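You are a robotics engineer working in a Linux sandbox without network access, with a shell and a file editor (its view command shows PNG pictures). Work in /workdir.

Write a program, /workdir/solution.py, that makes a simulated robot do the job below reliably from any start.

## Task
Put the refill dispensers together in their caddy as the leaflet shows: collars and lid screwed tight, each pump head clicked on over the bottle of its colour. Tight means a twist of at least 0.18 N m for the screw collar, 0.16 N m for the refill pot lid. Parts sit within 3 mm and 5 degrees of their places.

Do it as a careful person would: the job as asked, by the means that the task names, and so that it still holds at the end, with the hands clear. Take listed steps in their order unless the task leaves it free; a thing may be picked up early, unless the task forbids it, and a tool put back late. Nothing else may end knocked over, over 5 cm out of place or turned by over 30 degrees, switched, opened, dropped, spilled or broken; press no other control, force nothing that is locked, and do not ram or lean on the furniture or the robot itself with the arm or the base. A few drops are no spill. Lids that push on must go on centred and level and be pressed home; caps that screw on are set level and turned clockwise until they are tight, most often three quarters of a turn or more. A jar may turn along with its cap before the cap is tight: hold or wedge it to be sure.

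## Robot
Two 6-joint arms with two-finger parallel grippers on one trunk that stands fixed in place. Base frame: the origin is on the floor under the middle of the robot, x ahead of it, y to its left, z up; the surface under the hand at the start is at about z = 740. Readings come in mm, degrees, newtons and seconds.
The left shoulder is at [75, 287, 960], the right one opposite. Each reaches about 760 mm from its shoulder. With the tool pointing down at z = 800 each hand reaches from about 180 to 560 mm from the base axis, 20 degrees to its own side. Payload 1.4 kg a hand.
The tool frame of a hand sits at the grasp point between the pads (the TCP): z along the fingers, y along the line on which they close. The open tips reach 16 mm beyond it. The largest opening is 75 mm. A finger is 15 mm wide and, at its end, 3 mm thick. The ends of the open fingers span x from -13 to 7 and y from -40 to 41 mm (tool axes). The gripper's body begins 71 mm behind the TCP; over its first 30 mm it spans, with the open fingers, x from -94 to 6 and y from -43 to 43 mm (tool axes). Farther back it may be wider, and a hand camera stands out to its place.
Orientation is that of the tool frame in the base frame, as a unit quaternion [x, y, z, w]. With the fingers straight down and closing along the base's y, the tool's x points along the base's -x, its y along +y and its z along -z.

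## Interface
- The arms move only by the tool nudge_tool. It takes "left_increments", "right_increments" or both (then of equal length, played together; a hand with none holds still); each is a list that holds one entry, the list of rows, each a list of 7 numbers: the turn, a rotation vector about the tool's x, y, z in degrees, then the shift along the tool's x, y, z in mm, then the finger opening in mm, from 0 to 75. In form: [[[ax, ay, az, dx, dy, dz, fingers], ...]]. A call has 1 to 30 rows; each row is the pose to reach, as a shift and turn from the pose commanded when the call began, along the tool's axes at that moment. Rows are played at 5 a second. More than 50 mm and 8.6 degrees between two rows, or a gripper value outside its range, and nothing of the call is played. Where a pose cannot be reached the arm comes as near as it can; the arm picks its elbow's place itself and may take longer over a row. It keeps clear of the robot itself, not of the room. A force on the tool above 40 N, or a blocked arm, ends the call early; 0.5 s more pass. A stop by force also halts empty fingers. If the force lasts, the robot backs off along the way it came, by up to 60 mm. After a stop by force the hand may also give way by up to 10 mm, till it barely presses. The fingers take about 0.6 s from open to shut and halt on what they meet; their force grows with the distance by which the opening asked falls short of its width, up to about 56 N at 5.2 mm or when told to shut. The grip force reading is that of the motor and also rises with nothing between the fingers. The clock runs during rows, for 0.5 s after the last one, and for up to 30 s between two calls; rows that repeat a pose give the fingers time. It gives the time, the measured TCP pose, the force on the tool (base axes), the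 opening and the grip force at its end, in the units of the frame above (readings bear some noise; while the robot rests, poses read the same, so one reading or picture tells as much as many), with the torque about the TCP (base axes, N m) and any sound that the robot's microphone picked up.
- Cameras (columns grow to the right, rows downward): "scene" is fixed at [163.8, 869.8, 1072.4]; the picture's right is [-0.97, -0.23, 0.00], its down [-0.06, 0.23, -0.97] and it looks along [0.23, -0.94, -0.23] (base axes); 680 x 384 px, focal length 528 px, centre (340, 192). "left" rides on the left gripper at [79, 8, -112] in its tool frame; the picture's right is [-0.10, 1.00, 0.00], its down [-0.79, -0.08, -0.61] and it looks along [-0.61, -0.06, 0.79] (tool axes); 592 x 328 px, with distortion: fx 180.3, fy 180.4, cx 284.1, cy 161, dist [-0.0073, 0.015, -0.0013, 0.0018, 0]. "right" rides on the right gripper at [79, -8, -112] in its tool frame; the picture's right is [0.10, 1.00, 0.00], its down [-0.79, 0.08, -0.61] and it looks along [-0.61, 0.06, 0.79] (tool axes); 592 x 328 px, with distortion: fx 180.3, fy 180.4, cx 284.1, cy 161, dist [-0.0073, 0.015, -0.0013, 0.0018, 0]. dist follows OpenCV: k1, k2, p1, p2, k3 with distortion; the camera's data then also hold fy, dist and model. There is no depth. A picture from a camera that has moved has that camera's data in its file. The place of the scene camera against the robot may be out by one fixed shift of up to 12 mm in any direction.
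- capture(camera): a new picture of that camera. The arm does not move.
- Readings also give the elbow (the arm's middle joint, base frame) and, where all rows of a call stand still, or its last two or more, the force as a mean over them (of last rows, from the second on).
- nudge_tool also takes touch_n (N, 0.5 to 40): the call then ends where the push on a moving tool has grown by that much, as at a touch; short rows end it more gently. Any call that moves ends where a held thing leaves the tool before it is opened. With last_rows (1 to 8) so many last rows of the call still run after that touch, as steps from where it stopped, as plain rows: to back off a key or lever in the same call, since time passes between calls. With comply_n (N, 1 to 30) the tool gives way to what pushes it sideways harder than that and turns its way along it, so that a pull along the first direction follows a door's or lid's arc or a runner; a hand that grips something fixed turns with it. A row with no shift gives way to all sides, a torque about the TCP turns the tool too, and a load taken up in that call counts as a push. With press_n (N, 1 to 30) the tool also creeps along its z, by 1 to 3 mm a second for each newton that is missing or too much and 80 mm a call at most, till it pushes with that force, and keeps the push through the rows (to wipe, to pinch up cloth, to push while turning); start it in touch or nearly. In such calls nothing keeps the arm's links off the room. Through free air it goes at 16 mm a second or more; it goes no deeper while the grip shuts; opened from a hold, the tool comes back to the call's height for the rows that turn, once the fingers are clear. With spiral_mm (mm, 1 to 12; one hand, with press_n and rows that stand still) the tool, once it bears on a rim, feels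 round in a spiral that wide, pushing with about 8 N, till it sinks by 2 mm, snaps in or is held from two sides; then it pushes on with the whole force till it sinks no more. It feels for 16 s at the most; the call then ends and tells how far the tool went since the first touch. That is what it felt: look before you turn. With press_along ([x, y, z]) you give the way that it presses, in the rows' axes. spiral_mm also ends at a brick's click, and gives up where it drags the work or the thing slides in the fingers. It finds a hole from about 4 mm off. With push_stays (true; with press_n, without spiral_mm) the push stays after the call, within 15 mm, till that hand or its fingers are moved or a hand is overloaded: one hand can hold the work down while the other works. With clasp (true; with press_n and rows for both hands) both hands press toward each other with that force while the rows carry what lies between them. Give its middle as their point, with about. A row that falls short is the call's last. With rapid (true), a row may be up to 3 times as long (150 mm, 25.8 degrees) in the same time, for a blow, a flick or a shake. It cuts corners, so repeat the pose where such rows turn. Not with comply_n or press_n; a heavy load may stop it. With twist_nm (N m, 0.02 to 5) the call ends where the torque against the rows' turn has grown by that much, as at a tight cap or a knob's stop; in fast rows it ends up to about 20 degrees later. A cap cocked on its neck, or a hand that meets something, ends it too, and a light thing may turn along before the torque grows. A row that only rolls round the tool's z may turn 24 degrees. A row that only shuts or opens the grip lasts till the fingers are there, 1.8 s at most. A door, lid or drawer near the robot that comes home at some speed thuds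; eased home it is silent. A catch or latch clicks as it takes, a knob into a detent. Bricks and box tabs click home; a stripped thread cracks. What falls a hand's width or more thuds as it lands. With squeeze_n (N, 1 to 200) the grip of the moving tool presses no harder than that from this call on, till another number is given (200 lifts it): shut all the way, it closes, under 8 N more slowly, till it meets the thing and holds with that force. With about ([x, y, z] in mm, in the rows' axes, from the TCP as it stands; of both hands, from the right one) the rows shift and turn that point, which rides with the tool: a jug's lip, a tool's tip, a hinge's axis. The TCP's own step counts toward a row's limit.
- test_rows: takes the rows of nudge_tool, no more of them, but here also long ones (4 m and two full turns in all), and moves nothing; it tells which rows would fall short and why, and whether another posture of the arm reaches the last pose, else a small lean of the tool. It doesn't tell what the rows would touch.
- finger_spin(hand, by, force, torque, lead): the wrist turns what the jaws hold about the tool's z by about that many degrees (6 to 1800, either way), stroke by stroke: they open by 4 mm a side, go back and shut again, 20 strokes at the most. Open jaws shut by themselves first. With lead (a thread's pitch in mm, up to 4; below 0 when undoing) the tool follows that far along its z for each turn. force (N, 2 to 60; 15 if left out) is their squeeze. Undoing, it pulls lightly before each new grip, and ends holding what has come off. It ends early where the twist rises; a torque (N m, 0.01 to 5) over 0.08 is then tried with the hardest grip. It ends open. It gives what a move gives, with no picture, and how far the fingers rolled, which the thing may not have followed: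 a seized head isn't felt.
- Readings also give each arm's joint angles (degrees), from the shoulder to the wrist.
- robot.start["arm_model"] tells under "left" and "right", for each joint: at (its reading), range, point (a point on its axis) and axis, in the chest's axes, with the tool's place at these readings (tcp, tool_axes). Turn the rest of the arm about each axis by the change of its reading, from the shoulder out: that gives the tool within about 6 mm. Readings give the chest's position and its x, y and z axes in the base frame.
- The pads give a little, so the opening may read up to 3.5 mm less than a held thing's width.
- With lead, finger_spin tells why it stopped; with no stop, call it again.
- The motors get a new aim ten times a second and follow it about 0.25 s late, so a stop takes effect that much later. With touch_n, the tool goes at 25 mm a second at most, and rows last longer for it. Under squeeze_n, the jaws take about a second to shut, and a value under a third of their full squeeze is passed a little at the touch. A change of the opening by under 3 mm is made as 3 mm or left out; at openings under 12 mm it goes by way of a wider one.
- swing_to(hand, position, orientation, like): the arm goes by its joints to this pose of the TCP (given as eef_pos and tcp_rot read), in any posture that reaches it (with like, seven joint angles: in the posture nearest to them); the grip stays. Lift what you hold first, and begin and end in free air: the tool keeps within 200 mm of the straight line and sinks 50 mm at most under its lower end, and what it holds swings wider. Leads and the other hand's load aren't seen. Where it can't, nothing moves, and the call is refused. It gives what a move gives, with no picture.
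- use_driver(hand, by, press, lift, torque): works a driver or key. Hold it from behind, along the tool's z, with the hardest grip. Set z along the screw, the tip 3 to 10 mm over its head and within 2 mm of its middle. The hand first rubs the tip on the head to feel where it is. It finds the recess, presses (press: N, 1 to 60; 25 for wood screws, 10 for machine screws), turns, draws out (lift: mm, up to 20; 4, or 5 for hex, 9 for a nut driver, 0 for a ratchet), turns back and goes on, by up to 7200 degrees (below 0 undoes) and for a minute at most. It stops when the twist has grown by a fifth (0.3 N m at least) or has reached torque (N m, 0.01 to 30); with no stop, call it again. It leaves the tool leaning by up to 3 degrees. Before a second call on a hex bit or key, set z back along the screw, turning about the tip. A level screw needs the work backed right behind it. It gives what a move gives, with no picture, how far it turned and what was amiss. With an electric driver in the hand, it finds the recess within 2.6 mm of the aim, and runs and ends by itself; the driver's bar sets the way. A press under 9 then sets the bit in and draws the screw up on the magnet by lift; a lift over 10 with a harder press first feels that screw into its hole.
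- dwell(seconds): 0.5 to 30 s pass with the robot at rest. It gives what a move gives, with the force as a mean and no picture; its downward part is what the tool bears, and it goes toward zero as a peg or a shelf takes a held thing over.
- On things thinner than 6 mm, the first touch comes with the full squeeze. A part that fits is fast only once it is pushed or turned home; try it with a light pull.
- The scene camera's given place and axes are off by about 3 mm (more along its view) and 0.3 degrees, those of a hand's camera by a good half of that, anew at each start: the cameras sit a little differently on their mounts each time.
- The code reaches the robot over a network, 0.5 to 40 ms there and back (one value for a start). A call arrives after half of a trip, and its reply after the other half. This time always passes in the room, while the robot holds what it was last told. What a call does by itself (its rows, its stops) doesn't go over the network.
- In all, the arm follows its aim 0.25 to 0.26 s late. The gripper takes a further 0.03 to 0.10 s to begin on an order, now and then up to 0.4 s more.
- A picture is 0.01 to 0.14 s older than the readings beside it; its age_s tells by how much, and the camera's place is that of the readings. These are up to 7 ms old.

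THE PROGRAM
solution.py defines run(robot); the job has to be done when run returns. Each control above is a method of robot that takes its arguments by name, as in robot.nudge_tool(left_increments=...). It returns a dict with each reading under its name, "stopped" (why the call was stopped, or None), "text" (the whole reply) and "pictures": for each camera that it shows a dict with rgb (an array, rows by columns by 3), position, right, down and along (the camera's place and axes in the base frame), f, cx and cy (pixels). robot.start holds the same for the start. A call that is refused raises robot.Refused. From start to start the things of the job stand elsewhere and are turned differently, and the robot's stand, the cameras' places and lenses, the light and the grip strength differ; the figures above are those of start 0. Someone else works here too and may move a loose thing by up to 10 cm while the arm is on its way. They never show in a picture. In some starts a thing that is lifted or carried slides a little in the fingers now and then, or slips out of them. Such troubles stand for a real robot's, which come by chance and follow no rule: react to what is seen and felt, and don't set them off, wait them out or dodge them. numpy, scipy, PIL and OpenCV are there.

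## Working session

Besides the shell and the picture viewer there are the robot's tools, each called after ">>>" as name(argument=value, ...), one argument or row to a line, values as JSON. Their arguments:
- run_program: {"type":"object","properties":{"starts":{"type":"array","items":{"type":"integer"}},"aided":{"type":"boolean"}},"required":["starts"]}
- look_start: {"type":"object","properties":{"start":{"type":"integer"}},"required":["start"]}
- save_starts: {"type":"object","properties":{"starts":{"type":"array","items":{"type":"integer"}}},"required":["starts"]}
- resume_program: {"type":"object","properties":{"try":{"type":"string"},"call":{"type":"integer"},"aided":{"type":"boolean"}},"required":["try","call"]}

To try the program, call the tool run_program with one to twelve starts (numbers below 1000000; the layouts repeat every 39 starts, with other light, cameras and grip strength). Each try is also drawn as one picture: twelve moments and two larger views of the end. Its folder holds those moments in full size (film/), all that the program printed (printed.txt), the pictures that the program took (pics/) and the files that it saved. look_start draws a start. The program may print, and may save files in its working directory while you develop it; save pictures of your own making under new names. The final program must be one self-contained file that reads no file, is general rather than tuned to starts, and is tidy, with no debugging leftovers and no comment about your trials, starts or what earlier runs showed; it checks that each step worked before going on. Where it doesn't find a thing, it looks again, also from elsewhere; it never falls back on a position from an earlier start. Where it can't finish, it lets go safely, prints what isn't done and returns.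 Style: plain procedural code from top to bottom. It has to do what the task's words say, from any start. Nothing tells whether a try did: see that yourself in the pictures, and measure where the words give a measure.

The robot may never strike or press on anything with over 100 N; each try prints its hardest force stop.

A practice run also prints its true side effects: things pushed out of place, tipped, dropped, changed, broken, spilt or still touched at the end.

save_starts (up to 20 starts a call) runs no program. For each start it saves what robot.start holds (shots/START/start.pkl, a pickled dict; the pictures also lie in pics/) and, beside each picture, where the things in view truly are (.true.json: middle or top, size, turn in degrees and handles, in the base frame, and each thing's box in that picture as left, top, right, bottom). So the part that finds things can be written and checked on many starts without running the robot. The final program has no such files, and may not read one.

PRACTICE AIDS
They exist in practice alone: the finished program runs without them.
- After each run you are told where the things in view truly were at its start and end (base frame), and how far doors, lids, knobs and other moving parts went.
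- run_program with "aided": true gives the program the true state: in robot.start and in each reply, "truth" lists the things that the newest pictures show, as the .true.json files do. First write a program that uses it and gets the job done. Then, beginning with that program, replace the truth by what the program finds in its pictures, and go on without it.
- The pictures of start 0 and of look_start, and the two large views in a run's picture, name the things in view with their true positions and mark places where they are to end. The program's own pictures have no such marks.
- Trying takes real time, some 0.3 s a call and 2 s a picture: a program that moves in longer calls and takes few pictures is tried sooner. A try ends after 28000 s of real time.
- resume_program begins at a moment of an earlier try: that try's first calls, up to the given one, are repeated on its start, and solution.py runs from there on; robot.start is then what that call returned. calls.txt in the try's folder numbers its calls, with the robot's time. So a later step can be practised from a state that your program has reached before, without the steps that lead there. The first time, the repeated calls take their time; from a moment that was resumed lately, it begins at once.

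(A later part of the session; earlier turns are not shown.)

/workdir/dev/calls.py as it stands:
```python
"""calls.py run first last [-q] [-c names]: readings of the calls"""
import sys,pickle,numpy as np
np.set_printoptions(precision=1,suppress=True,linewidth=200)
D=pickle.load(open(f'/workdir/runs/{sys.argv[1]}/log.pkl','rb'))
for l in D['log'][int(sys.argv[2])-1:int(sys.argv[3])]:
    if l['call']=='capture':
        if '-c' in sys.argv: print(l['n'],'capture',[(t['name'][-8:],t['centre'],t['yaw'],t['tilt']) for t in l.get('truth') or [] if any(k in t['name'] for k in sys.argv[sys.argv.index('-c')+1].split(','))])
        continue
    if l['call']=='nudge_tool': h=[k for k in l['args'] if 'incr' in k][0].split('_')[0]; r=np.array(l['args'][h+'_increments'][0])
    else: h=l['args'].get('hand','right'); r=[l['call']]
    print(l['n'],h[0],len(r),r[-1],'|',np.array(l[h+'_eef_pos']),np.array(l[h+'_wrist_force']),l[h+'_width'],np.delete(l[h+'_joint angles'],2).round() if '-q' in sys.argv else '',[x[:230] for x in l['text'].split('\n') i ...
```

```bash
cd /workdir && python3 dev/calls.py 039_start38 680 736 -c lid,pot,caddy | cut -c1-260; cat src/70_handling.py | sed -n 1,120p
```

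```text
680 r 30 [ -10.6   -3.8 -144.3   65.6  420.1   29.2   54.4] | [329.5  77.6 936.2] [-0.7 -1.1 -0.2] 54.2  
681 r 13 [ -0.5  -0.4  -6.7 -21.9 -21.8  88.3  54.4] | [321.2 119.  853.3] [ 0.6  0.7 -0.1] 54.2  
682 capture [('le caddy', [318.0, 25.0, 755.0], 89.0, 0), ('fill pot', [321.0, 118.0, 776.0], -91.0, 0), (' pot lid', [321.0, 118.0, 806.0], -65.0, 0)]
683 r 16 [-0.2 -0.3  0.5  3.  -0.7 33.6 54.4] | [320.7 119.9 819. ] [0.1 0.  0.4] 54.2  
684 r 2 [ 0.4  0.3 -0.1  0.2 -1.6 -1.4 54.4] | [321.3 121.6 819.3] [-0.8 -1.7 -0.3] 54.2  
685 r 2 [ 0.1  0.   0.   0.7  0.2 -1.7 54.4] | [321.6 121.3 819.6] [-1.6 -1.7 -1.2] 54.2  
686 r 2 [-0.  -0.1 -0.1  0.1 -0.8 -2.2  0. ] | [321.1 120.2 820.1] [-2.7 -5.2  0.5] 42.9  
687 r 17 [ 14.2   1.1 104.3   1.7   5.   10.6   0. ] | [319.5 120.3 818.3] [-2.9 -2.8  2.6] 42.9  
688 r 3 [-0.6 -1.  -0.7 -3.5  1.7 -9.1  0. ] | [319.2 119.9 819.3] [0.5 0.6 0.5] 42.9  
689 r 2 [ 0.   0.   0.   0.   0.   0.  54.4] | [319.  120.1 819.3] [-0.5  0.9  0.2] 55.0  
690 r 14 [ -14.7    0.2 -103.2   -1.6   -1.     1.2   54.4] | [323.3 119.1 813.9] [ 3.3  3.7 -1. ] 55.0  
691 r 4 [ 0.1 -0.3 -0.4 -3.4  0.2 -2.6 54.4] | [320.3 120.6 817.7] [ 1.8  1.8 -0.2] 55.0  
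692 r 2 [-0.3  0.2  0.4  2.4  0.5  2.3  0. ] | [320.7 119.4 818.1] [-2.2 -3.9 -0.8] 42.5  
693 r 17 [ 14.4   0.8 104.2   2.1   3.5   9.6   0. ] | [319.3 120.2 816.2] [-0.5  1.   2.7] 42.5  
694 r 3 [-0.4 -0.9 -0.7 -3.2  1.8 -7.9  0. ] | [319.6 120.2 817.2] [2.4 4.6 0. ] 42.5  
695 r 2 [ 0.   0.   0.   0.   0.   0.  54.4] | [318.9 120.5 816.7] [-0.1  0.  -0.4] 54.6  
696 r 14 [ -14.7    0.  -103.3   -1.9   -1.1   -0.    54.4] | [320.8 119.2 814.1] [2.8 5.3 0.3] 54.6  
697 r 3 [ 0.4  0.  -0.5 -2.2 -1.1 -2.1 54.4] | [320.6 121.  817.4] [-2.3 -3.3 -1.1] 54.6  
698 r 2 [-0.4 -0.   0.2  1.   1.2  1.4  0. ] | [320.2 119.9 817.4] [-1.7 -3.2 -0.7] 42.5  
699 r 17 [ 14.2   1.  104.4   2.1   4.1  10.1   0. ] | [319.4 120.2 815.8] [-1.8 -2.1  0.7] 42.5  
700 r 3 [-0.5 -1.  -0.6 -3.4  1.7 -8.4  0. ] | [319.6 120.3 816.2] [-6.2 -7.7  0.9] 42.5  
701 r 2 [ 0.   0.   0.   0.   0.   0.  54.4] | [318.9 121.  816.4] [-0.1  1.2  0.4] 54.6  
702 r 14 [ -14.7    0.1 -103.4   -1.7   -1.     0.4   54.4] | [323.3 118.2 813.4] [ -6.1 -11.5  -1.1] 54.6  
703 r 3 [ 0.3 -0.3 -0.4 -3.5 -0.5 -1.6 54.4] | [320.4 120.6 814.4] [ 2.6  2.6 -0.3] 54.6  
704 r 2 [-0.5  0.6  0.3  2.7  1.1  2.9  0. ] | [320.8 120.1 814.9] [-0.7 -3.4 -0.7] 42.9  
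705 r 17 [ 14.2   0.6 104.2   1.7   3.6   8.1   0. ] | [321.7 118.5 814. ] [ 2.   4.  -0.1] 42.9  ['stopped in row 4 (right hand): the torque grew by the amount asked; the commanded pose is now the measured one']
706 r 1 swing_to | [321.4 118.6 813.7] [-0.4  1.3 -0.6] 42.9  
707 r 4 [-4.1  1.3  4.1 10.  16.1 33.6  0. ] | [320.7 117.8 811.5] [-2.  -3.5  8.5] 42.9  
708 r 4 [ 0.4 -0.   2.5 -0.  -0.1 -0.   0. ] | [320.6 117.9 811.5] [-2.5 -3.9  8.5] 42.9  
709 r 4 [ 0.4 -0.   2.3 -0.  -0.1 -0.   0. ] | [320.3 117.8 811.3] [-1.4 -3.7  8.8] 42.9  
710 r 4 [ 0.4 -0.   2.4 -0.  -0.1 -0.   0. ] | [320.3 117.7 811.3] [-2.6 -4.3  8.5] 42.9  
711 r 4 [ 0.3 -0.   2.2 -0.  -0.1 -0.   0. ] | [320.2 117.5 811.2] [-1.1 -2.9  9.2] 42.9  
712 r 4 [ 0.3 -0.   2.  -0.  -0.1 -0.   0. ] | [320.3 117.4 811.1] [-2.4 -4.   9.4] 42.9  
713 r 4 [ 0.3 -0.   2.1 -0.  -0.1 -0.   0. ] | [319.9 117.6 811.2] [0.7 1.8 9.6] 42.9  
714 r 4 [ 0.3 -0.   2.2 -0.  -0.1 -0.   0. ] | [319.8 117.5 811.1] [1.7 1.  9.4] 42.9  
715 r 4 [ 0.3 -0.   2.2 -0.  -0.1 -0.   0. ] | [319.7 117.4 811. ] [0.5 1.4 8.7] 42.9  
716 r 4 [ 0.3 -0.   2.2 -0.  -0.1 -0.   0. ] | [319.8 117.5 811.1] [0.5 0.5 8.9] 42.9  
717 r 4 [ 0.4 -0.   2.3 -0.  -0.1 -0.   0. ] | [319.6 117.6 811. ] [-1.7 -2.6  8.4] 42.9  
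718 r 4 [ 0.4 -0.   2.8 -0.  -0.1 -0.   0. ] | [319.6 117.7 811.3] [ 5.   8.3 10.1] 42.9  
719 r 4 [ 0.4 -0.   2.9 -0.  -0.1 -0.   0. ] | [319.4 117.4 810.7] [-5.7 -9.3  8.2] 42.9  
720 r 4 [ 0.4 -0.   2.8 -0.  -0.1 -0.   0. ] | [318.5 118.1 810.6] [-2.9 -4.4  9.5] 42.9  
721 r 4 [ 0.4 -0.   2.8 -0.  -0.1 -0.   0. ] | [319.  117.7 810.7] [-1.5 -3.2  7.9] 42.9  
722 r 4 [ 0.4 -0.   2.5 -0.  -0.1 -0.   0. ] | [318.9 117.8 810.6] [-4.7 -5.6  8.3] 42.9  
723 r 4 [ 0.4 -0.   2.8 -0.  -0.1 -0.   0. ] | [319.1 117.8 810.7] [-0.3  1.   8.5] 42.9  
724 r 4 [ 0.4 -0.   2.8 -0.  -0.1 -0.   0. ] | [318.8 117.8 810.6] [ 1.3  4.5 10.5] 42.9  
725 r 4 [ 0.4 -0.   2.5 -0.  -0.1  0.   0. ] | [318.7 117.8 810.7] [-1.3 -0.2  9. ] 42.9  
726 r 4 [ 0.3 -0.   1.7 -0.  -0.   0.   0. ] | [318.6 117.9 810.6] [0.1 0.1 8.9] 42.9  
727 r 4 [ 0.2 -0.   1.4 -0.  -0.   0.   0. ] | [318.5 117.9 810.6] [-1.8 -1.5  7.8] 42.9  
728 r 4 [ 0.3 -0.   1.7 -0.  -0.   0.   0. ] | [318.7 118.  810.5] [-5.2 -7.6  8. ] 42.9  
729 r 4 [ 0.3 -0.   2.  -0.  -0.1  0.   0. ] | [318.5 118.  810.4] [-3.4 -5.9  8.5] 42.9  
730 r 4 [ 0.2 -0.   1.3 -0.  -0.   0.   0. ] | [318.5 118.1 810.6] [1.3 2.2 9.5] 42.9  
731 r 4 [ 0.1 -0.   0.9 -0.  -0.   0.   0. ] | [318.6 118.  810.6] [-1.5 -0.9  9.1] 42.9  
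732 r 4 [ 0.1 -0.   0.6 -0.  -0.   0.   0. ] | [318.6 118.  810.5] [-2.  -2.6  8.7] 42.9  
733 r 6 [  0.5  -3.8  -2.9 -15.5  -0.  -30.1   0. ] | [317.5 119.3 812.9] [5.3 8.4 0.4] 42.9  
734 r 2 [ 0.   0.   0.   0.   0.   0.  54.4] | [318.1 119.6 812.9] [0.2 0.2 0.1] 53.8  
735 r 8 [  0.   -0.3  -0.3  -7.4   0.2 -46.8  54.4] | [318.9 118.9 856.9] [-1.  -1.1 -0.4] 53.8  
736 capture [('le caddy', [318.0, 25.0, 755.0], 88.0, 0), ('fill pot', [321.0, 118.0, 776.0], -92.0, 0), (' pot lid', [321.0, 118.0, 803.0], -83.0, 0)]
# ---------------------------------------------------------------- taking and putting

SQUEEZE = {"bottle": 200, "pot": 200, "lid": 30, "collar": 30, "head": 200, "insert": 25, "caddy": 200}
WEIGHT = {"bottle": 0.8, "pot": 0.5, "lid": 0.1, "collar": 0.1, "head": 0.1, "insert": 0.1, "caddy": 1.5}


def held_pose(hand):
    return tool(hand) @ S.holding[hand].held


def measure_load(thing, views, T, before):
    """The pose of a thing in the fingers of a tool at T; it may have slid down and tipped about their line."""
    others, swell = [other for other in things_of("rack", *RESTS) if other is not thing], SWELL[thing.kind]
    pads = pose(apply(T, [0, 0, GRIP[thing.kind][2]]), rot_z(bearing(T[:, 1]) - 90))
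    tips = thing.kind in ("bottle", "pot", "insert")
    firm = fit_edges(thing, before, views, [0.15, 0.4, 0.15, 0.2, 0.2, 0.3], (2, 2), others, swell, pads)
    slid = max((fit_edges(thing, turned(raised(before, -slide), pads[:3, 3], tilt * pads[:3, 1]), views,
                          [0.15, 0.4, 2, 0.2, 2 if tips else 0.5, 0.3], (3, 2, 2), others, swell, pads)
                for slide in (0, 3, 6, 9, 12) for tilt in ((0, -4, 4) if tips else (0,))),
               key=lambda fit: fit.match - 0.006 * np.abs(difference(fit.T, before)[2:]).sum())
    drift = np.abs(difference(firm.T, before)[:3]).max()
    return slid if slid.match > max(firm.match + 0.1 - 0.15 * (drift > 1), 0.6) and slid.T[2, 3] < before[2, 3] + 1 else firm


def check_load(hand):
    """Measures anew how the held thing lies in the fingers; a thin insert is seen against three backgrounds."""
    thing, start, views = S.holding[hand], aim(hand), []
    for aside in (-9, 9, 0) if thing.kind == "insert" else (0,):
        if views or aside:
            go(hand, start @ pose([0, aside, 0]))
        views.append(look(hand))
    for view in views:
        view.camera = views[-1].camera
    fit = measure_load(thing, views, tool(hand), held_pose(hand))
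    note("  load", thing.kind, fit.count, round(fit.match, 2), round(fit.size, 3), difference(fit.T, held_pose(hand)), width(hand))
    thing.T, thing.held = fit.T, inverse(tool(hand)) @ fit.T
    return views[-1]


def shut_on(hand, expected, squeeze):
    """Shuts the fingers; opens them again where they do not hold something of the expected width."""
    opening = S.opening[hand]
    play(hand, [S.q[hand]] * 2, 0, 1, squeeze_n=squeeze)
    if not -5 < width(hand) - expected < 3 + expected / 12:
        found = width(hand)
        set_fingers(hand, opening)
        raise Mishap(f"the fingers shut to {found:.0f} mm instead of {expected:.0f} mm")


def pick(thing, plan):
    """Comes down on a thing with two looks on the way, grips it and lifts it."""
    hand, kind, views = plan.hand, thing.kind, []
    grip, size = grip_pose(kind, *plan.take), grip_width(kind, plan.take[0])

    def over(height):
        return raised(thing.T @ grip, height + sinking(thing.T @ grip, size, size + 17))

    travel(hand, over(45), size + 17)
    for height, reaches in ((12, (6, 4, 3, 2, 2)), (0, (4, 3, 2, 2))):
        views.append(look(hand))
        if resight(thing, views[-1:], 4, reaches) is False or not in_rack(thing) and resight(thing, views, 2) is False:
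            raise Mishap("it is not where it was")
        creep(hand, over(height), 12 if height else 4)
    settle(hand, over(0), 1.0)
    miss = difference(tool(hand), thing.T @ grip)
    if np.linalg.norm(miss[:2]) > 3.5 or miss[2] > 12:
        raise Mishap("the hand does not get down to it")
    if is_endwise(kind, plan.take[0]) and thing.T[2, 2] < 0.9:
        creep(hand, over(-6), 2)
    shut_on(hand, size, 20 if is_endwise(kind, plan.take[0]) else SQUEEZE[kind])
    T = tool(hand)
    thing.T = pose(-T[:3, 1] * (inverse(T) @ thing.T @ grip)[1, 3]) @ thing.T
    if kind in JARS:  # the pads have turned its flat sides their way
        thing.T = turned(thing.T, centre(thing), UP * difference(T, thing.T @ grip)[5])
        refit(thing, [look(hand)], [3, 3, 0.3, 0.1, 0.1, 0.2], scatter=4.5)
    else:
        refit(thing, [look(hand)], standing(thing, 0.4 if in_rack(thing) else 1.5), scatter=1.5)
    thing.home, thing.held, thing.seat, S.holding[hand] = thing.T, inverse(T) @ thing.T, None, thing
    note("  shut", width(hand), difference(thing.held, inverse(grip)))
    S.load[hand] = lead_for(hand, S.q[hand], UP * WEIGHT[kind], np.zeros(3))
    shift(hand, UP * (92 if in_rack(thing) else 25), pace=12)
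    if kind != "insert":
        check_load(hand)


def empty(hand):
    thing = S.holding[hand]
    thing.T = held_pose(hand)
    thing.held, S.holding[hand], S.load[hand] = None, None, np.zeros(6)


def withdraw(hand, height):
    """Lifts the hand straight up, as far as the arm's reach lets it."""
    for rise in range(int(height), 0, -5):
        if straight(hand, aim(hand), raised(tool(hand), rise)):
            go(hand, raised(tool(hand), rise), pace=12)
            return


def let_go(hand, rise=45):
    opening = min(width(hand) + 12, 75)
    empty(hand)
    set_fingers(hand, opening)
    withdraw(hand, rise)


def bear(hand, T, force, radii=(0, 0), turns=0.0):
    """Pushes the held thing down with a force at its pose T, circling from one radius to the other."""
    held, rows = S.holding[hand].held, []
    shares = np.linspace(0, 1, int(7 * turns))
    offsets = [np.interp(s, (0, 1), radii) * heading(360 * turns * s) for s in shares] + [np.zeros(3)] * 3
    for offset in offsets:
        q = joints_at(hand, moved(T @ inverse(held), np.r_[offset, 0, 0, 0]))
        if joint_room(q) < 0:
            raise Mishap("a pose is out of reach")
        rows.append(q + S.load[hand] + lead_for(hand, q, -UP * force, held[:3, 3]))
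    play(hand, filled(hand, rows, 5, 1.2))


def relax(hand):
```

```bash
cd /workdir && cat src/20_shapes.py | sed -n 1,170p; cat src/60_clear.py
```

```text
# ---------------------------------------------------------------- shapes

def box(x, y, z0, z1, cx=0.0, cy=0.0):
    return False, np.array([cx - x, cy - y, z0], float), np.array([cx + x, cy + y, z1], float)


def drum(radius, z0, z1):
    return True, np.array([-radius, -radius, z0], float), np.array([radius, radius, z1], float)


JARS = ("bottle", "pot")
POCKETS = (-93.0, -31.0, 31.0, 93.0)
POCKET_HALF = 20.55
POCKET_FLOOR = 8.0
CADDY_TOP = 30.0
BOARD_TOP = 8.0
BOARD_RIM = 11.0
RACK_Y = 65.0
RACK_HOLES = (-70.0, 0.0, 70.0)

# Each thing's origin is the middle of its foot. The caddy's logo and a head's nozzle face -y.
SOLIDS = {
    "caddy": [box(128, 38, 0, CADDY_TOP)],
    "bottle": [box(20, 20, 0, 80), drum(11.2, 80, 94)],
    "pot": [box(20, 20, 0, 45), drum(18, 45, 56)],
    "lid": [drum(21.7, 0, 16)],
    "collar": [drum(15, 0, 17)],
    "head": [drum(9, 0, 18), box(3, 9, 11.5, 16, cy=-17)],
    "insert": [drum(2, 0, 62), drum(6.5, 62, 80), drum(11.2, 80, 82.3), drum(6, 82.3, 97), drum(3, 97, 108.8)],
    "tray": [box(110, 100, 0, 8)],
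    "board": [box(115, 110, 0, 8)],
    "rack": [box(100, 15, 84, 90), box(3, 15, 0, 84, cx=-97), box(3, 15, 0, 84, cx=97)],
    "leaflet": [box(212, 100, low, low + 60, cy=100 + 0.35 * low) for low in range(0, 300, 60)],
    "wall": [box(600, 50, 0, 600, cy=50)],
    "cloth": [drum(30, 0, 60)],
    "shelf": [box(172, 440, 810, 897)],
}


@functools.lru_cache(None)
def extent(kind):
    """The middle and half size of the box round a kind of thing."""
    low, high = (pick([solid[i] for solid in SOLIDS[kind]], 0) for pick, i in ((np.min, 1), (np.max, 2)))
    return (low + high) / 2, (high - low) / 2


def edge_rows(points, along, first, second, radius, crease):
    """Edge samples: core point, direction, the two faces' normals, rounding, and whether the fold shows."""
    count = len(points)
    columns = [np.broadcast_to(v, (count, 3)) for v in (points, along, first, second)]
    return np.c_[np.hstack(columns), np.full(count, radius), np.full(count, crease)]


def spaced(a, b, gap):
    a, b = np.array(a, float), np.array(b, float)
    count = max(int(np.linalg.norm(b - a) / gap), 2)
    return a + np.linspace(0.1, 0.9, count)[:, None] * (b - a), unit(b - a)


def ring(radius, z, gap, face=1, wall=1, rounding=0.0, crease=True):
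    """A round rim between a face that looks up or down and a wall that looks out or in."""
    out = np.array([heading(a) for a in np.linspace(0, 360, int(2 * np.pi * radius / gap), endpoint=False)])
    core = (radius - wall * rounding) * out + (z - face * rounding) * UP
    return edge_rows(core, np.cross(UP, out), face * UP, wall * out, rounding, crease)


def flanks(radius, z0, z1, gap):
    points, along = spaced((0, 0, z0), (0, 0, z1), gap)
    return np.vstack([edge_rows(points, along, 0.0, 0.0, side * radius, False) for side in (-1, 1)])


def frame(x, y, z, gap, cx=0.0, cy=0.0, face=1, wall=1, rounding=0.0, crease=True):
    """A square rim, as ring gives a round one."""
    rows = []
    for turn, reach, half in ((0, x, y), (90, y, x), (180, x, y), (270, y, x)):
        out, across = heading(turn), heading(turn + 90) * (half - rounding)
        middle = [cx, cy, z - face * rounding] + out * (reach - wall * rounding)
        rows.append(edge_rows(*spaced(middle - across, middle + across, gap), face * UP, wall * out, rounding, crease))
    return np.vstack(rows)


def posts(x, y, z0, z1, gap, rounding=0.0):
    """The four upright edges of a box."""
    rows = []
    for first, second in itertools.product(map(heading, (0, 180)), map(heading, (90, 270))):
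        corner = (x - rounding) * first + (y - rounding) * second
        rows.append(edge_rows(*spaced(corner + UP * z0, corner + UP * z1, gap), first, second, rounding, False))
    return np.vstack(rows)


def jar(shoulder_z, top, neck, mouth, label, foot=1.8, rounding=5):
    rows = [frame(20, 20, shoulder_z, 4, rounding=rounding, crease=False),
            frame(20, 20, foot, 3, face=-1, rounding=rounding, crease=False), posts(20, 20, foot, shoulder_z, 4, rounding),
            ring(neck, top, 3, crease=False), ring(mouth, top, 2.5, wall=-1), flanks(neck, shoulder_z + 1, top - 1, 3)]
    half, low, high = label
    for turn in range(0, 360, 90):
        out, across = heading(turn), heading(turn + 90)
        corners = [20 * out + a * across + z * UP for a, z in ((-half, low), (half, low), (half, high), (-half, high))]
        rows += [edge_rows(*spaced(corners[i - 1], corners[i], 3.5), out, out, 0.0, True) for i in range(4)]
    return np.vstack(rows)


def cap(radius, top, rounding, bore, gap):
    return np.vstack([ring(radius, top, gap, rounding=rounding, crease=False), flanks(radius, 1, top - 1, gap),
                      ring(radius, 0, gap, face=-1, crease=False), ring(bore, 0, 0.6 * gap, face=-1, wall=-1)])


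EDGES = {
    "caddy": np.vstack([frame(POCKET_HALF, POCKET_HALF, CADDY_TOP, 6, cx, wall=-1) for cx in POCKETS]
                       + [frame(128, 38, CADDY_TOP, 9)]),
    "tray": frame(110, 100, BOARD_TOP, 12, crease=False),
    "board": frame(115, 110, BOARD_TOP, 12, crease=False),
    "rack": np.vstack([frame(100, 15, 90, 5), posts(100, 15, 8, 86, 8)]),
    "bottle": jar(79, 94, 11.1, 7.7, (15.45, 40.1, 62.1)),
    "pot": jar(45.3, 56, 17.8, 14.25, (15.5, 24.5, 41)),
    "lid": cap(21.7, 16, 0.5, 18.7, 3),
    "collar": np.vstack([cap(15, 17, 0.3, 12, 2.5), ring(6.25, 17, 1.5, wall=-1)]),
    "head": np.vstack([cap(9, 18, 2.5, 3.2, 1.8), frame(3, 8.5, 11.5, 1.6, cy=-17.5, face=-1, crease=False),
                       frame(3, 8.5, 16, 1.6, cy=-17.5, crease=False)]),
    "insert": np.vstack([flanks(2, 0, 58, 7), flanks(6.5, 62, 80, 3), flanks(5.9, 82, 97, 2.5), flanks(2.9, 97, 108.8, 2.5),
                         ring(2, 0, 0.5, face=-1, crease=False), ring(6.5, 62, 1.5, face=-1, rounding=1, crease=False),
                         ring(11.25, 81.3, 2.5, face=-1, crease=False), ring(11.25, 82.3, 2.5, crease=False),
                         ring(5.9, 97, 2, crease=False), ring(2.9, 108.8, 1.5, rounding=0.5, crease=False)]),
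}
# By what share blur and shine may make a thing look larger or smaller than it is.
SWELL = {"bottle": 0.015, "pot": 0.015, "lid": 0.02, "collar": 0.03, "head": 0.04, "insert": 0.02, "caddy": 0.002, "rack": 0.002}


def outline(kind, eye):
    """Points and directions of the edges that a thing shows to an eye, all in the thing's frame."""
    core, along, first, second, rest = np.split(EDGES[kind], [3, 6, 9, 12], axis=1)
    ray = unit(eye - core)
    facing = np.array([(first * ray).sum(1), (second * ray).sum(1)])
    aside, middle = unit(np.cross(along, ray)), first + second
    aside *= np.where((aside * middle).sum(1) < 0, -1, 1)[:, None]
    both = facing.min(0) > 0.12
    points = core + rest[:, :1] * np.where(both[:, None], unit(middle), aside)
    shown = np.where(both, rest[:, 1] > 0, (facing.max(0) > 0.12) | ~middle.any(1))
    return points, along, shown & ~is_hidden(eye, points, kind, -1.5)


def seat_pose(pocket, height):
    """The pose, in the caddy's frame, of a part that sits at a height in a pocket."""
    return pose([POCKETS[pocket], 0, POCKET_FLOOR + height])


def is_hidden(eye, points, kind, grow):
    """Which points a thing, grown by a margin, hides from the eye; all in the thing's frame."""
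    ray = points - eye
    ray = np.where(np.abs(ray) < 1e-9, 1e-9, ray)
    hidden = np.zeros(len(points), bool)
    for is_round, low, high in SOLIDS[kind]:
        t0, t1 = (low - grow - eye) / ray, (high + grow - eye) / ray
        near, far = np.minimum(t0, t1).max(1), np.maximum(t0, t1).min(1)
        if is_round:
            a, b = (ray[:, :2] ** 2).sum(1), ray[:, :2] @ eye[:2]
            root = np.sqrt(np.maximum(b * b - a * (eye[:2] @ eye[:2] - (high[0] + grow) ** 2), 0))
            near, far = np.maximum(near, (-b - root) / a), np.minimum(far, (-b + root) / a)
        hidden |= (near < far) & (near < 1) & (far > 0)
    return hidden


def finger_corners(side, opening):
    """Two convex pieces of a finger in the tool frame: its tip and its root."""
    def level(z, front, thick):
        return [(x, side * (opening / 2 + t), z) for x, t in ((7, 0), (7, thick), (front, 0), (front, 3))]
    return (np.array(level(16, -6, 3) + level(-20, -42, 11)),
            np.array(level(-20, -42, 11) + level(-48, -74, 19) + level(-62, -94, 24) + level(-70, -94, 24)))


# ---------------------------------------------------------------- keeping clear

@functools.lru_cache(None)
def gripper_balls(opening):
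    """Balls that make up the hand, as rows of centre and radius in the tool frame."""
    balls = []
    for z in (16, 10, 3, -4, -12, -20, -29, -38, -48, -56, -62, -70):
        front = np.interp(-z, (-16, 20, 48, 62), (-6, -42, -74, -94))
        thick = np.interp(-z, (-16, 20, 48, 62), (3, 11, 22, 26))
        thin = np.interp(-z, (20, 48), (3, thick))
        for share in np.linspace(0, 1, int((7 - front) / 12) + 2):
            for outward in (0, thick + share * (thin - thick)):
                balls += [(7 + share * (front - 7), side * (opening / 2 + outward), z, 0) for side in (-1, 1)]
    balls += [(x, y, -86, 16) for x in (-79, -56, -32, -9) for y in (-28, -9, 9, 28)]
    balls += [(-44, 0, -120, 32), (-44, 0, -166, 45), (87, 0, -123, 25)] + [(x, 0, -127, 8) for x in (5, 25, 45)]
    return np.array(balls)


@functools.lru_cache(None)
def thing_balls(kind):
    """Points on a thing's skin, in the form of gripper_balls."""
    points = []
    for is_round, low, high in SOLIDS[kind]:
        for z in np.linspace(low[2], high[2], int((high[2] - low[2]) / 12) + 2):
            if is_round:
                points += [high[0] * heading(angle) + z * UP for angle in range(0, 360, 45)]
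            else:
                xs, ys = (np.linspace(low[i], high[i], int((high[i] - low[i]) / 14) + 2) for i in (0, 1))
                points += [(x, y, z) for x in xs for y in ys[[0, -1]]] + [(x, y, z) for x in xs[[0, -1]] for y in ys]
    return np.c_[points, np.zeros(len(points))]


def placed(T, balls):
    return np.c_[apply(T, balls[:, :3]), balls[:, 3]]


def gap_to(thing, balls):
    """The least distance between balls and a thing."""
    local = (balls[:, :3] - thing.T[:3, 3]) @ thing.T[:3, :3]
    nearest = np.inf
    for is_round, low, high in SOLIDS[thing.kind]:
        out = np.abs(local - (low + high) / 2) - (high - low) / 2
        if is_round:
            out = np.c_[np.hypot(local[:, 0], local[:, 1]) - high[0], out[:, 2]]
        distance = np.linalg.norm(np.maximum(out, 0), axis=1) + np.minimum(out.max(1), 0)
        nearest = min(nearest, (distance - balls[:, 3]).min())
    return nearest


def clearance(balls, skip=()):
    """The least distance between balls and the things that stand about, up to 40."""
    nearest = 40.0
    low, high = (balls[:, :3] - balls[:, 3:]).min(0) - nearest, (balls[:, :3] + balls[:, 3:]).max(0) + nearest
    for thing in things_of("shelf", "leaflet", "wall", "cloth", "rack", *RESTS):
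        if thing.held is None and thing not in skip:
            middle, half = extent(thing.kind)
            middle, half = apply(thing.T, middle), np.abs(thing.T[:3, :3]) @ half
            if (middle + half > low).all() and (middle - half < high).all():
                nearest = min(nearest, gap_to(thing, balls))
    return nearest


def headroom(balls):
    """How far the lowest ball is over the table or a board."""
    return (balls[:, 2] - balls[:, 3] - ground_at(balls[:, :3], 5)).min()


def hand_balls(hand):
    """The hand with what it holds."""
    balls, load = gripper_balls(round(width(hand))), S.holding[hand]
    return balls if load is None else np.vstack([balls, placed(load.held, thing_balls(load.kind))])


def arm_balls(hand, q):
    """Balls that make up the elbow, the forearm and the wrist's motors, in the base frame."""
    _, points, axes = arm_chain(hand, q + S.zero[hand])
    middles = [points[2], (points[2] + points[3]) / 2, points[3], points[4] + 55 * SIDE[hand] * axes[4]]
    return placed(S.stand[hand], np.c_[middles, [55, 45, 45, 42]])


def drawn_in(hand, T):
    """The pose, brought toward the shoulder as far as the arm's reach asks for; or None."""
    inward = unit((shoulder(hand) - T[:3, 3]) * [1, 1, 0])
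    for distance in range(0, 160, 10):
        nearer = pose(T[:3, 3] + distance * inward, T[:3, :3])
        if joint_room(joints_at(hand, nearer)) > 3:
            return nearer
    return None


def travel(hand, goal, opening=None):
    """Takes the hand up, across and down to the goal, no higher than it must go to clear everything."""
    if S.working not in (None, hand):
        travel(S.working, parking_pose(S.working))
    S.working = hand
    S.visited.append(goal)
    start, balls = aim(hand), hand_balls(hand)
    if opening is not None:
        balls = np.vstack([balls, gripper_balls(round(opening))])
    enough = min(4, *(clearance(placed(T, balls)) - 1 for T in (start, goal)))
    is_plumb = np.abs(difference(goal, start)[[0, 1, 3, 4, 5]]).max() < 8
    ways = [(0, [S.aim[hand]], way) for way in [straight(hand, start, goal, 20)] if way and is_plumb]
    for height in () if ways else np.arange(min(start[2, 3], goal[2, 3]), 1100, 20):
        a, b = (drawn_in(hand, raised(T, height - T[2, 3])) if height > T[2, 3] else T for T in (start, goal))
        up, down = (None, None) if a is None or b is None else (straight(hand, start, a, 25), straight(hand, b, goal, 20))
        if up and down:
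            qa, qb = up[-1], joints_at(hand, b)
            across = np.vstack([part for q in np.linspace(qa, qb, 4 + int(np.abs(qb - qa).max() / 2.5))
                                for part in (placed(tool_at(hand, q), balls), arm_balls(hand, q) - [0, 0, 0, 12])])
            ends = clearance(np.vstack([placed(tool_at(hand, q), balls) for q in up + down]))
            lack = max(17 - min(clearance(across), headroom(across)), 0) + 3 * max(enough - ends, 0)
            ways.append((lack, up, sweep(hand, qa, qb) + down))
            if lack == 0:
                break
    lack, up, onward = min(ways, key=lambda way: way[0], default=(np.inf, None, None))
    if lack > 0:
        note("  travel lacks", round(lack, 1))
    if lack > 25:
        raise Mishap("there is no free way")
    play(hand, up + onward + onward[-1:], opening, len(up) - 1)
    check_way(hand)


def stance_cost(hand, T, opening, rise, skip=(), wanted=12.0):
    """How bad it is to come down from a height to pose T and work there; infinite where it cannot be done."""
    q = joints_at(hand, T)
    room = joint_room(q)
    if room < 4 or (room := min(room, joint_room(joints_at(hand, raised(T, rise))))) < 4:
        return np.inf
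    balls = placed(T, gripper_balls(round(opening)))
    column = np.vstack([balls + [0, 0, z, 0] for z in np.linspace(0, rise, int(np.ceil(rise / 15)) + 1)])
    gap = min(clearance(np.vstack([column, arm_balls(hand, q)]), skip), headroom(balls[balls[:, 3] > 0]))
    if gap < wanted / 4:
        return np.inf
    failures = sum(np.linalg.norm((T - failed)[:2, 3]) < 12 and np.abs(T - failed)[:3, :3].max() < 0.2 for failed in S.failed)
    return (max(22 - room, 0) / 12) ** 2 + (3 * max(1 - gap / wanted, 0)) ** 2 + (q[5] / 100) ** 2 + 3 * failures
```

```bash
cd /workdir && sed -n 1,193p src/65_grips.py; sed -n 120,236p src/70_handling.py
```

```text
# ---------------------------------------------------------------- choosing grips

# Width, height of the pads' middle over the foot, and how far that point lies beyond the TCP.
GRIP = {"bottle": (40, 60, 0), "pot": (40, 35, 7), "lid": (43.4, 11, 8), "collar": (30, 11.5, 8),
        "head": (18, 11.5, 8), "insert": (12, 97, 8), "caddy": (21, 23, 6)}
# From what height a thing is taken, and from what height it is put.
RISE = {"bottle": (60, 45), "pot": (50, 45), "lid": (45, 30), "collar": (45, 50), "head": (45, 30),
        "insert": (95, 100), "caddy": (45, 20)}
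# After what turn about its axis a thing looks the same, as far as grips go.
PERIOD = {"bottle": 90, "pot": 90, "lid": 15, "collar": 15, "insert": 15, "head": 360, "caddy": 360}
ENDWISE = (0, 13.5, 166.5, 180, 193.5, 346.5)  # grips on a head from its back to the tip of its nozzle


def grips(kind, rolls):
    """The grips on a kind of thing, as the hand's yaw, pitch and roll in the thing's frame."""
    yaws = {"caddy": (90, 270), "head": (65, 90, 115, 262, 270, 278) + ENDWISE}.get(kind, range(0, 360, PERIOD[kind]))
    low, high = {"caddy": (7.5, 45), "insert": (-45, 60)}.get(kind, (-180, 180))
    return itertools.product(yaws, np.arange(low, high, 7.5), rolls)


def is_endwise(kind, yaw):
    return kind == "head" and yaw in ENDWISE


def grip_width(kind, yaw):
    return 35 if is_endwise(kind, yaw) else GRIP[kind][0]


@functools.lru_cache(None)
def grip_pose(kind, yaw, pitch, roll=0):
    """The tool's pose in the frame of a thing that it grips."""
    _, height, beyond = GRIP[kind]
    R = tool_axes(yaw, pitch, roll)
    if is_endwise(kind, yaw):
        return pose([0, -8.5, 11 if 40 < pitch < 75 else 13.5] - R @ [0, 0, 7 if abs(pitch) < 40 else 11], R)
    return pose(height * UP - beyond * R[:, 2], R)


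def sinking(T, size, opening):
    """By how much a pose has to be raised for the fingers to stay off the ground between two openings."""
    balls = np.vstack([gripper_balls(round(gap)) for gap in (size, (size + opening) / 2, opening)])
    return max(2.2 - headroom(placed(T, balls[balls[:, 3] == 0])), 0)


def stack_at(T):
    """The things that stand on the upright axis through pose T."""
    return [thing for thing in things_of(*RESTS) if np.linalg.norm((thing.T - T)[:2, 3]) < 8]


def stances(thing, places, putting, seated=False, rolls=(0,), ignored=()):
    """For each hand and grip, the cheapest of the places (cost, pose) at which it can take or put the thing."""
    kind, best = thing.kind, {}
    for extra, T in sorted(places, key=lambda place: place[0]):
        skip = [thing, *ignored] + (stack_at(T) if seated else []) + (things_of("rack") if kind == "insert" and T[2, 2] > 0.9 else [])
        for grip in grips(kind, rolls):
            yaw, pitch, roll = grip
            P, size, endwise = T @ grip_pose(kind, *grip), grip_width(kind, yaw), is_endwise(kind, yaw)
            if P[2, 2] > -0.55 or abs(P[2, 1]) > 0.1 + abs(roll) / 57 or seated and endwise:
                continue
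            base = extra + ((180 - tilt_of(P)) / 28) ** 2 + (roll / 12) ** 2
            base += 1.5 * np.cos(np.radians(yaw)) ** 2 * seated
            base += endwise * (2 + (yaw % 180 > 0) + 8 * (P[2, 0] < -0.45 and not putting))
            base += (kind == "head") * seated * (max(abs(pitch) - 15, 0) / 5) ** 2
            hands = [hand for hand in SIDE if base < best.get((hand, grip), (np.inf,))[0] and joint_room(joints_at(hand, P)) > 3]
            opening, allowed = size + (10 if putting else 17), 9 if putting or endwise and T[2, 2] < 0.9 else 5.5
            sink = sinking(P, size, opening) if hands and P[2, 3] < TABLE + 45 else 0
            for hand in hands if sink < (allowed if putting or abs(T[2, 2]) < 0.9 else 10.5) else ():
                known = best.get((hand, grip), (np.inf,))[0]
                cost = base + (2.4 * sink / allowed) ** 2 + stance_cost(hand, raised(P, sink), opening, RISE[kind][putting], skip)
                if cost < known and not putting and kind != "insert":
                    eye = (P @ MOUNT[hand])[:3, 3]
                    cost += sum(1.5 * hidden_share(eye + UP * z, apply(T, middle_of(kind)), things_of("rack")) for z in (0, 12, 45))
                if cost < known:
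                    best[hand, grip] = cost, T
    return best


def in_the_way(thing):
    """The loose part that most hinders the grip that would else be best for a thing, or None."""
    loose = [other for other in loose_parts() if other is not thing and other.T is not None]
    takes = stances(thing, [(0, thing.T)], False, ignored=loose)
    if not takes:
        return None
    grip = min(takes, key=lambda take: takes[take][0])[1]
    balls = placed(thing.T @ grip_pose(thing.kind, *grip), gripper_balls(round(grip_width(thing.kind, grip[0]) + 17)))
    return min((other for other in loose if gap_to(other, balls) < 12), key=lambda other: gap_to(other, balls), default=None)


def endings(kind, puts, slack=(0,), known=()):
    """For each way to hold a thing, the cheapest of these puts and those known; it may be let go askew by the slack."""
    ends = dict(known)
    for ((hand, put), (cost, T)), askew in itertools.product(puts.items(), slack):
        key, end = (hand, put[0] % PERIOD[kind], wrap(put[1] + askew), put[2]), (cost + (askew / 7) ** 2, put, T)
        ends[key] = min(ends.get(key, end), end, key=lambda option: option[0])
    return ends


def link(kind, takes, ends):
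    """The cheapest way to take and put with one grip."""
    plan = SimpleNamespace(cost=np.inf)
    for (hand, take), (cost, _) in takes.items():
        more, put, T = ends.get((hand, take[0] % PERIOD[kind], *take[1:]), (np.inf, None, None))
        if cost + more < plan.cost:
            plan = SimpleNamespace(cost=cost + more, hand=hand, take=take, put=put, goal=T,
                                   turn=grip_pose(kind, *put) @ inverse(grip_pose(kind, *take)))
    return plan


def room_map(skip):
    """For each cell of the table, how far it is to the nearest thing or edge."""
    free = S.table.astype(np.uint8)
    for thing in things_of("tray", "board", "leaflet", "wall", "rack", *RESTS):
        for points in hulls(thing.kind) if thing is not skip else ():
            cells = cv2.convexHull(np.round((apply(thing.T, points)[:, 1::-1] - [YS[0], XS[0]]) / CELL).astype(np.int32))
            cv2.drawContours(free, [cells], 0, 0, 1 if thing.kind in ("tray", "board") else -1)
    return CELL * cv2.distanceTransform(free, cv2.DIST_L2, 5)


def room_for(kind, R, spots, room):
    """How much room a thing, turned by R, has on each of the spots."""
    points = spots[:, None] + ((thing_balls(kind)[:, :3] - middle_of(kind)) @ R.T)[:, :2]
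    return sample(room, (points[..., ::-1] - [YS[0], XS[0]]) / CELL).min(1)


def free_places(thing, R, room, count):
    """Places (cost, pose) in easy reach where the thing, turned by R, has room to rest."""
    spots = np.array(list(itertools.product(range(270, 520, 15), range(-480, 481, 15))), float)
    gaps = room_for(thing.kind, R, spots, room)
    costs = (np.maximum(45 - gaps, 0) / 16) ** 2 + np.where(gaps > 9, 0, np.inf)
    costs += (np.linalg.norm(spots - centre(thing)[:2], axis=1) / 300) ** 2
    costs += np.min([((np.linalg.norm(spots - shoulder(hand)[:2], axis=1) - 350) / 70) ** 2 for hand in SIDE], 0)
    places = []
    while len(places) < count and costs.min() < np.inf:
        spot = spots[costs.argmin()]
        places.append((costs.min(), resting(thing.kind, R, spot)))
        costs[np.linalg.norm(spots - spot, axis=1) < 70] = np.inf
    return places


def plan_relay(thing, takes, ends):
    """The best move to another place on the table, counting the moves that take the thing on from there.

    A small thing that stands far out may be taken with the fingers leaning sideways.
    """
    kind, room, best, rolls = thing.kind, room_map(thing), SimpleNamespace(cost=np.inf), (0,)
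    if kind in ("lid", "collar", "head") and abs(thing.T[2, 2]) > 0.9 and all(cost > 6 for cost, _ in takes.values()):
        rolls = (0, -8, 8, -16, 16)
        takes = stances(thing, [(0, thing.T)], False, rolls=rolls)
    for rest in sorted(RESTS[kind], key=lambda R: -R[2, 2]):
        if takes and rest[2, 2] > thing.T[2, 2] - 0.2:
            yaws = range(0, PERIOD[kind] if abs(rest[2, 2]) > 0.9 else 360, 30)
            places = [(cost + 2 + link(kind, stances(thing, [(0, T)], False), ends).cost, T)
                      for yaw in yaws for cost, T in free_places(thing, rot_z(yaw) @ rest, room, 3)]
            puts = stances(thing, [place for place in places if place[0] < best.cost], True, rolls=rolls)
            slack = (0,) if kind == "caddy" else (0, -7.5, 7.5, -15, 15)
            best = min(best, link(kind, takes, endings(kind, puts, slack)), key=lambda plan: plan.cost)
            ends = endings(kind, puts, slack, ends)
    return best


def plan_drag(thing):
    """The best hand, first pose and pull for shut fingertips that lean onto a thing's far edge from the robot's side."""
    best, points = (np.inf, None, None, None), placed(thing.T, thing_balls(thing.kind))
    for hand, aside, length in itertools.product(SIDE, (0, -15, 15, -30, 30, -45, 45), (25, 50, 75)):
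        outward = (centre(thing) - shoulder(hand))[:2]
        course = bearing(outward) + aside
        pull = -length * heading(course)
        way = np.vstack([points + np.r_[share * pull, 0] for share in (0.5, 1)])
        base = (aside / 30) ** 2 + ((np.clip(np.linalg.norm(outward) - 420, 25, 75) - length) / 25) ** 2
        base += (max(8 - clearance(way, [thing]), 0) / 4) ** 2 + length * (ground_at(way[:, :3], 3).max() > ground_at(centre(thing)))
        for spin, lean, short in itertools.product((-90, 90), (45, 52, 58), (0, 7, 14)) if base < best[0] else ():
            R = tool_axes(course, lean) @ rot_z(spin)
            beyond = ((points[:, :3] - centre(thing)) @ heading(course)).max() + 5 - short
            T = pose(np.r_[centre(thing)[:2], points[:, 2].max() + 3] + beyond * heading(course) - 16 * R[:, 2], R)
            cost = base + (lean / 40) ** 2 + (short / 5) ** 2
            cost += sum(stance_cost(hand, pose(share * pull) @ T, 0, rise, [thing], 8) for share, rise in ((0, 6), (0.5, 6), (1, 35)))
            best = min(best, (cost, hand, T, pull), key=lambda option: option[0])
    return best


def caddy_places():
    """Places (cost, pose) for the caddy at which both hands can work on it."""
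    room, places = room_map(S.caddy), []
    spots = np.array(list(itertools.product(range(300, 481, 15), range(-150, 166, 15))), float)
    for yaw in range(0, 181, 10):
        pockets = spots[:, None] + np.outer(POCKETS, heading(yaw)[:2])
        left, right = (np.linalg.norm(pockets - shoulder(hand)[:2], axis=2) for hand in SIDE)
        costs = (np.maximum(np.c_[right[:, :3] - 400, left[:, :3] - 460, left[:, 3] - 420], 0) ** 2).sum(1) / 40 ** 2
        costs += (np.maximum(320 - pockets[..., 0], 0) ** 2).sum(1) / 25 ** 2 + 2 * np.cos(np.radians(yaw)) ** 2
        gaps = room_for("caddy", rot_z(yaw), spots, room)
        costs += (np.maximum(35 - gaps, 0) / 14) ** 2
        places += [(cost, pose([*spot, TABLE], rot_z(yaw))) for cost, spot, gap in zip(costs, spots, gaps) if gap > 11]
    return sorted(places, key=lambda place: place[0])[:10]
def relax(hand):
    """Takes a push off slowly."""
    play(hand, filled(hand, [S.q[hand] + S.load[hand]] * 2, 8, 2))


def hold_at(hand, T, tolerance=0.6):
    """Brings the held thing to pose T; tells whether it has got there."""
    held = S.holding[hand].held
    return settle(hand, T @ inverse(held), tolerance, held[:3, 3]) < 3


def set_down(hand, T, rest):
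    """Puts the held thing on the table at pose T, from which it settles into the resting pose."""
    thing = S.holding[hand]
    T = resting(thing.kind, T[:3, :3], apply(rest, middle_of(thing.kind)))
    travel(hand, raised(T, 22) @ inverse(thing.held))
    check_load(hand)
    T = raised(T, sinking(T @ inverse(thing.held), width(hand), width(hand) + 12))
    creep(hand, raised(T, 1) @ inverse(thing.held))
    bear(hand, T, 1 + WEIGHT[thing.kind])
    let_go(hand, 60)
    thing.T = rest


def drag(thing):
    """Pulls a thing that cannot be gripped where it is toward the robot, with the fingertips on its top."""
    cost, hand, T, pull = plan_drag(thing)
    note(" drag", cost, hand, T, pull)
    if cost == np.inf:
        raise Mishap("no hand can get at it")
    end = pose(pull) @ T
    travel(hand, raised(end, 30), 0)
    creep(hand, raised(end, 6), 12)
    if settle(hand, raised(T, 4), 1.2, tries=4) < 4:
        way = straight(hand, T, end, 8) or [S.q[hand]]
        play(hand, filled(hand, [q + lead_for(hand, q, -2.5 * UP, 16 * UP) for q in way[:1] * 3 + way + way[-1:]], 8, 2))
        thing.T = pose(pull) @ thing.T
        relax(hand)
    go(hand, raised(end, 8), pace=12)
    withdraw(hand, 30)


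def move_away(thing, hindered):
    """Stands a thing on a free spot far from the caddy and from the thing that it has hindered."""
    def places():
        room = room_map(thing)
        for other, distance in ((hindered, 170), (S.caddy, 190)):
            room = room * (np.hypot(XS[:, None] - other.T[0, 3], YS - other.T[1, 3]) > distance)
        return [place for yaw in range(0, 360, 45) for place in free_places(thing, rot_z(yaw) @ thing.T[:3, :3], room, 3)]

    plan = fetch(thing, places, False, False)
    set_down(plan.hand, plan.goal @ plan.turn, plan.goal)


def fetch(thing, goals, seated, may_clear=True):
    """Takes a thing up so that it can be put at one of the goals; where no grip does, it or what hinders is moved first."""
    kind = thing.kind
    for _ in range(6):
        locate_caddy() if thing is S.caddy else locate(thing)
        takes, ends = stances(thing, [(0, thing.T)], False), endings(kind, stances(thing, goals(), True, seated))
        plan = link(kind, takes, ends)
        relay = plan_relay(thing, takes, ends) if plan.cost > 14 else SimpleNamespace(cost=np.inf)
        note(" plan", thing.kind, thing.colour, centre(thing), round(tilt_of(thing.T)), round(bearing(thing.T[:, 0])), len(takes), len(ends),
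             [(round(p.cost, 1), p.hand, p.take, p.put, p.goal[:3, 3], round(tilt_of(p.goal))) for p in (plan, relay) if hasattr(p, "hand")])
        if plan.cost < relay.cost + 6:
            pick(thing, plan)
            return plan
        if relay.cost < np.inf:
            pick(thing, relay)
            set_down(relay.hand, relay.goal @ relay.turn, relay.goal)
        elif may_clear and not takes and (other := in_the_way(thing)) is not None:
            move_away(other, thing)
        elif ends and not in_rack(thing):
            drag(thing)
        else:
            break
    raise Mishap("no grip takes it there")


def put_aside(hand):
    """Puts the held thing on a free spot of the table, or an insert back into the rack."""
    thing = S.holding[hand]
    if thing.kind == "insert" and thing.home[2, 2] > 0.9:
        base = raised(thing.home, -REST["insert"])
        travel(hand, raised(base, HOVER["insert"][0]) @ inverse(thing.held))
        if not (descend(hand, base) and hold_at(hand, raised(base, CATCH["insert"] + 3)) and feel_in(hand, base)):
            raise Mishap("it does not go back into the rack")
        let_go(hand)
        return
    thing.T, room = held_pose(hand), room_map(thing)
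    places = [(cost + stance_cost(hand, T @ inverse(thing.held), width(hand) + 12, RISE[thing.kind][1]), T)
              for yaw in range(0, 360, 45) for cost, T in free_places(thing, rot_z(yaw) @ thing.home[:3, :3], room, 3)]
    cost, T = min(places, key=lambda place: place[0], default=(np.inf, None))
    if cost == np.inf:
        raise Mishap("there is no place to put it")
    set_down(hand, T, T)


def recover():
    """Gets the hands empty and clear after a mishap; tells whether they are."""
    try:
        for hand in sorted(SIDE, key=lambda hand: hand != S.working):
            thing = S.holding[hand]
            if thing is not None and width(hand) < 3:
                empty(hand)
                thing.T = resting(thing.kind, RESTS[thing.kind][0], centre(thing))
            if hand == S.working:
                relax(hand)
                if S.holding[hand] is None and S.opening[hand] == 0:
                    set_fingers(hand, min(width(hand) + 12, 75))
                withdraw(hand, 50 if S.holding[hand] is None else RISE[thing.kind][1])
            if S.holding[hand] is not None:
                put_aside(hand)
    except Mishap as mishap:
        print(f"getting clear: {mishap}")
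        return False
    return True
```

```bash
cd /workdir && grep -n "nozzle" runs/039_start34/full.txt | cut -c1-200; awk '/STEP the .* head on its bottle/{c++} c>=1' runs/039_start34/full.txt | grep -E "STEP|seat|nozzle|press|plan" | cut -c1-200 | head -50
```

```text
440:[662] the pink head on its bottle: its nozzle does not point to the front
[521] STEP the green head on its bottle
[523]  plan head green [ 397.26 -328.42  757.  ] 0 110 89 52 [((0.1), 'right', (270, (0.0), 0), (270, (0.0), 0), ([ 311.83, -112.42,  867.64]), 0)]
[545]   press 8 [  1.27   0.2  118.52  -0.13  -0.16  -0.01] False
[546]   press 13 [  1.37   0.02 116.38  -0.22  -0.17  -0.16] False
[547]   press 17 [  1.64  -0.32 112.3   -0.35  -0.12   0.06] True
[551]   seat True [ 0.14  0.2   1.75 -0.39  0.17  0.26]
[551] STEP the blue head on its bottle
[553]  plan head blue [ 590.44 -387.3   749.  ] 0 -43 3 62 [((14.6), 'right', (65, (15.0), 0), (65, (15.0), 0), ([ 420., -345.,  748.]), 0)]
[570]  plan head blue [ 419.9  -346.86  757.  ] 0 -1 86 62 [((0.6), 'right', (278, (0.0), 0), (278, (0.0), 0), ([311.09, -50.5 , 867.79]), 0)]
[594]   press 8 [  1.64   0.39 118.12  -0.04  -0.15   0.09] False
[595]   press 13 [  1.58  -0.11 115.81  -0.34   0.05   0.06] False
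[596]   press 17 [  1.94  -0.19 111.25  -0.52   0.15   0.06] True
[600]   seat True [ 0.24 -0.62  1.17  0.52 -0.12  0.91]
[600] STEP the pink head on its bottle
[602]  plan head pink [ 327.79 -291.51  749.  ] 0 168 80 62 [((0.9), 'right', (270, (7.5), 0), (270, (7.5), 0), ([311.  ,  12.06, 868.2 ]), 0)]
[624]   press 8 [  0.43   0.25 118.35  -0.04  -0.06  -0.03] False
[625]   press 13 [  0.49  -0.19 116.13  -0.42   0.15  -0.06] False
[626]   press 17 [  0.56  -0.56 111.82  -0.45   0.08  -0.13] True
[630]   seat True [ 0.1  -0.12  1.33 -0.04  0.03  3.04]
[638]   seat True [ 0.15 -0.23  1.45  0.11  0.05 -3.64]
[646]   seat True [ 0.14 -0.16  1.48  0.04  0.13  3.53]
[655]   seat True [ 0.13 -0.03  1.87 -0.05  0.11 -3.85]
[662] the pink head on its bottle: its nozzle does not point to the front
[667]   seat True [ 0.15 -0.12  0.97  0.47  0.77  1.5 ]
[667] STEP the lid on the pot
[670]  plan lid gold [618.07 294.72 748.  ] 0 -11 39 25 [((3.1), 'left', (15, (22.5), 0), (195, (22.5), 0), ([311.28,  73.51, 799.51]), 0)]
[712]   seat True [ 0.09 -0.02  0.66 -0.11  0.59  0.  ]
[760]   seat True [ 0.43  0.19  2.82 -0.18  0.43  0.  ]
[760] STEP the hands clear
```

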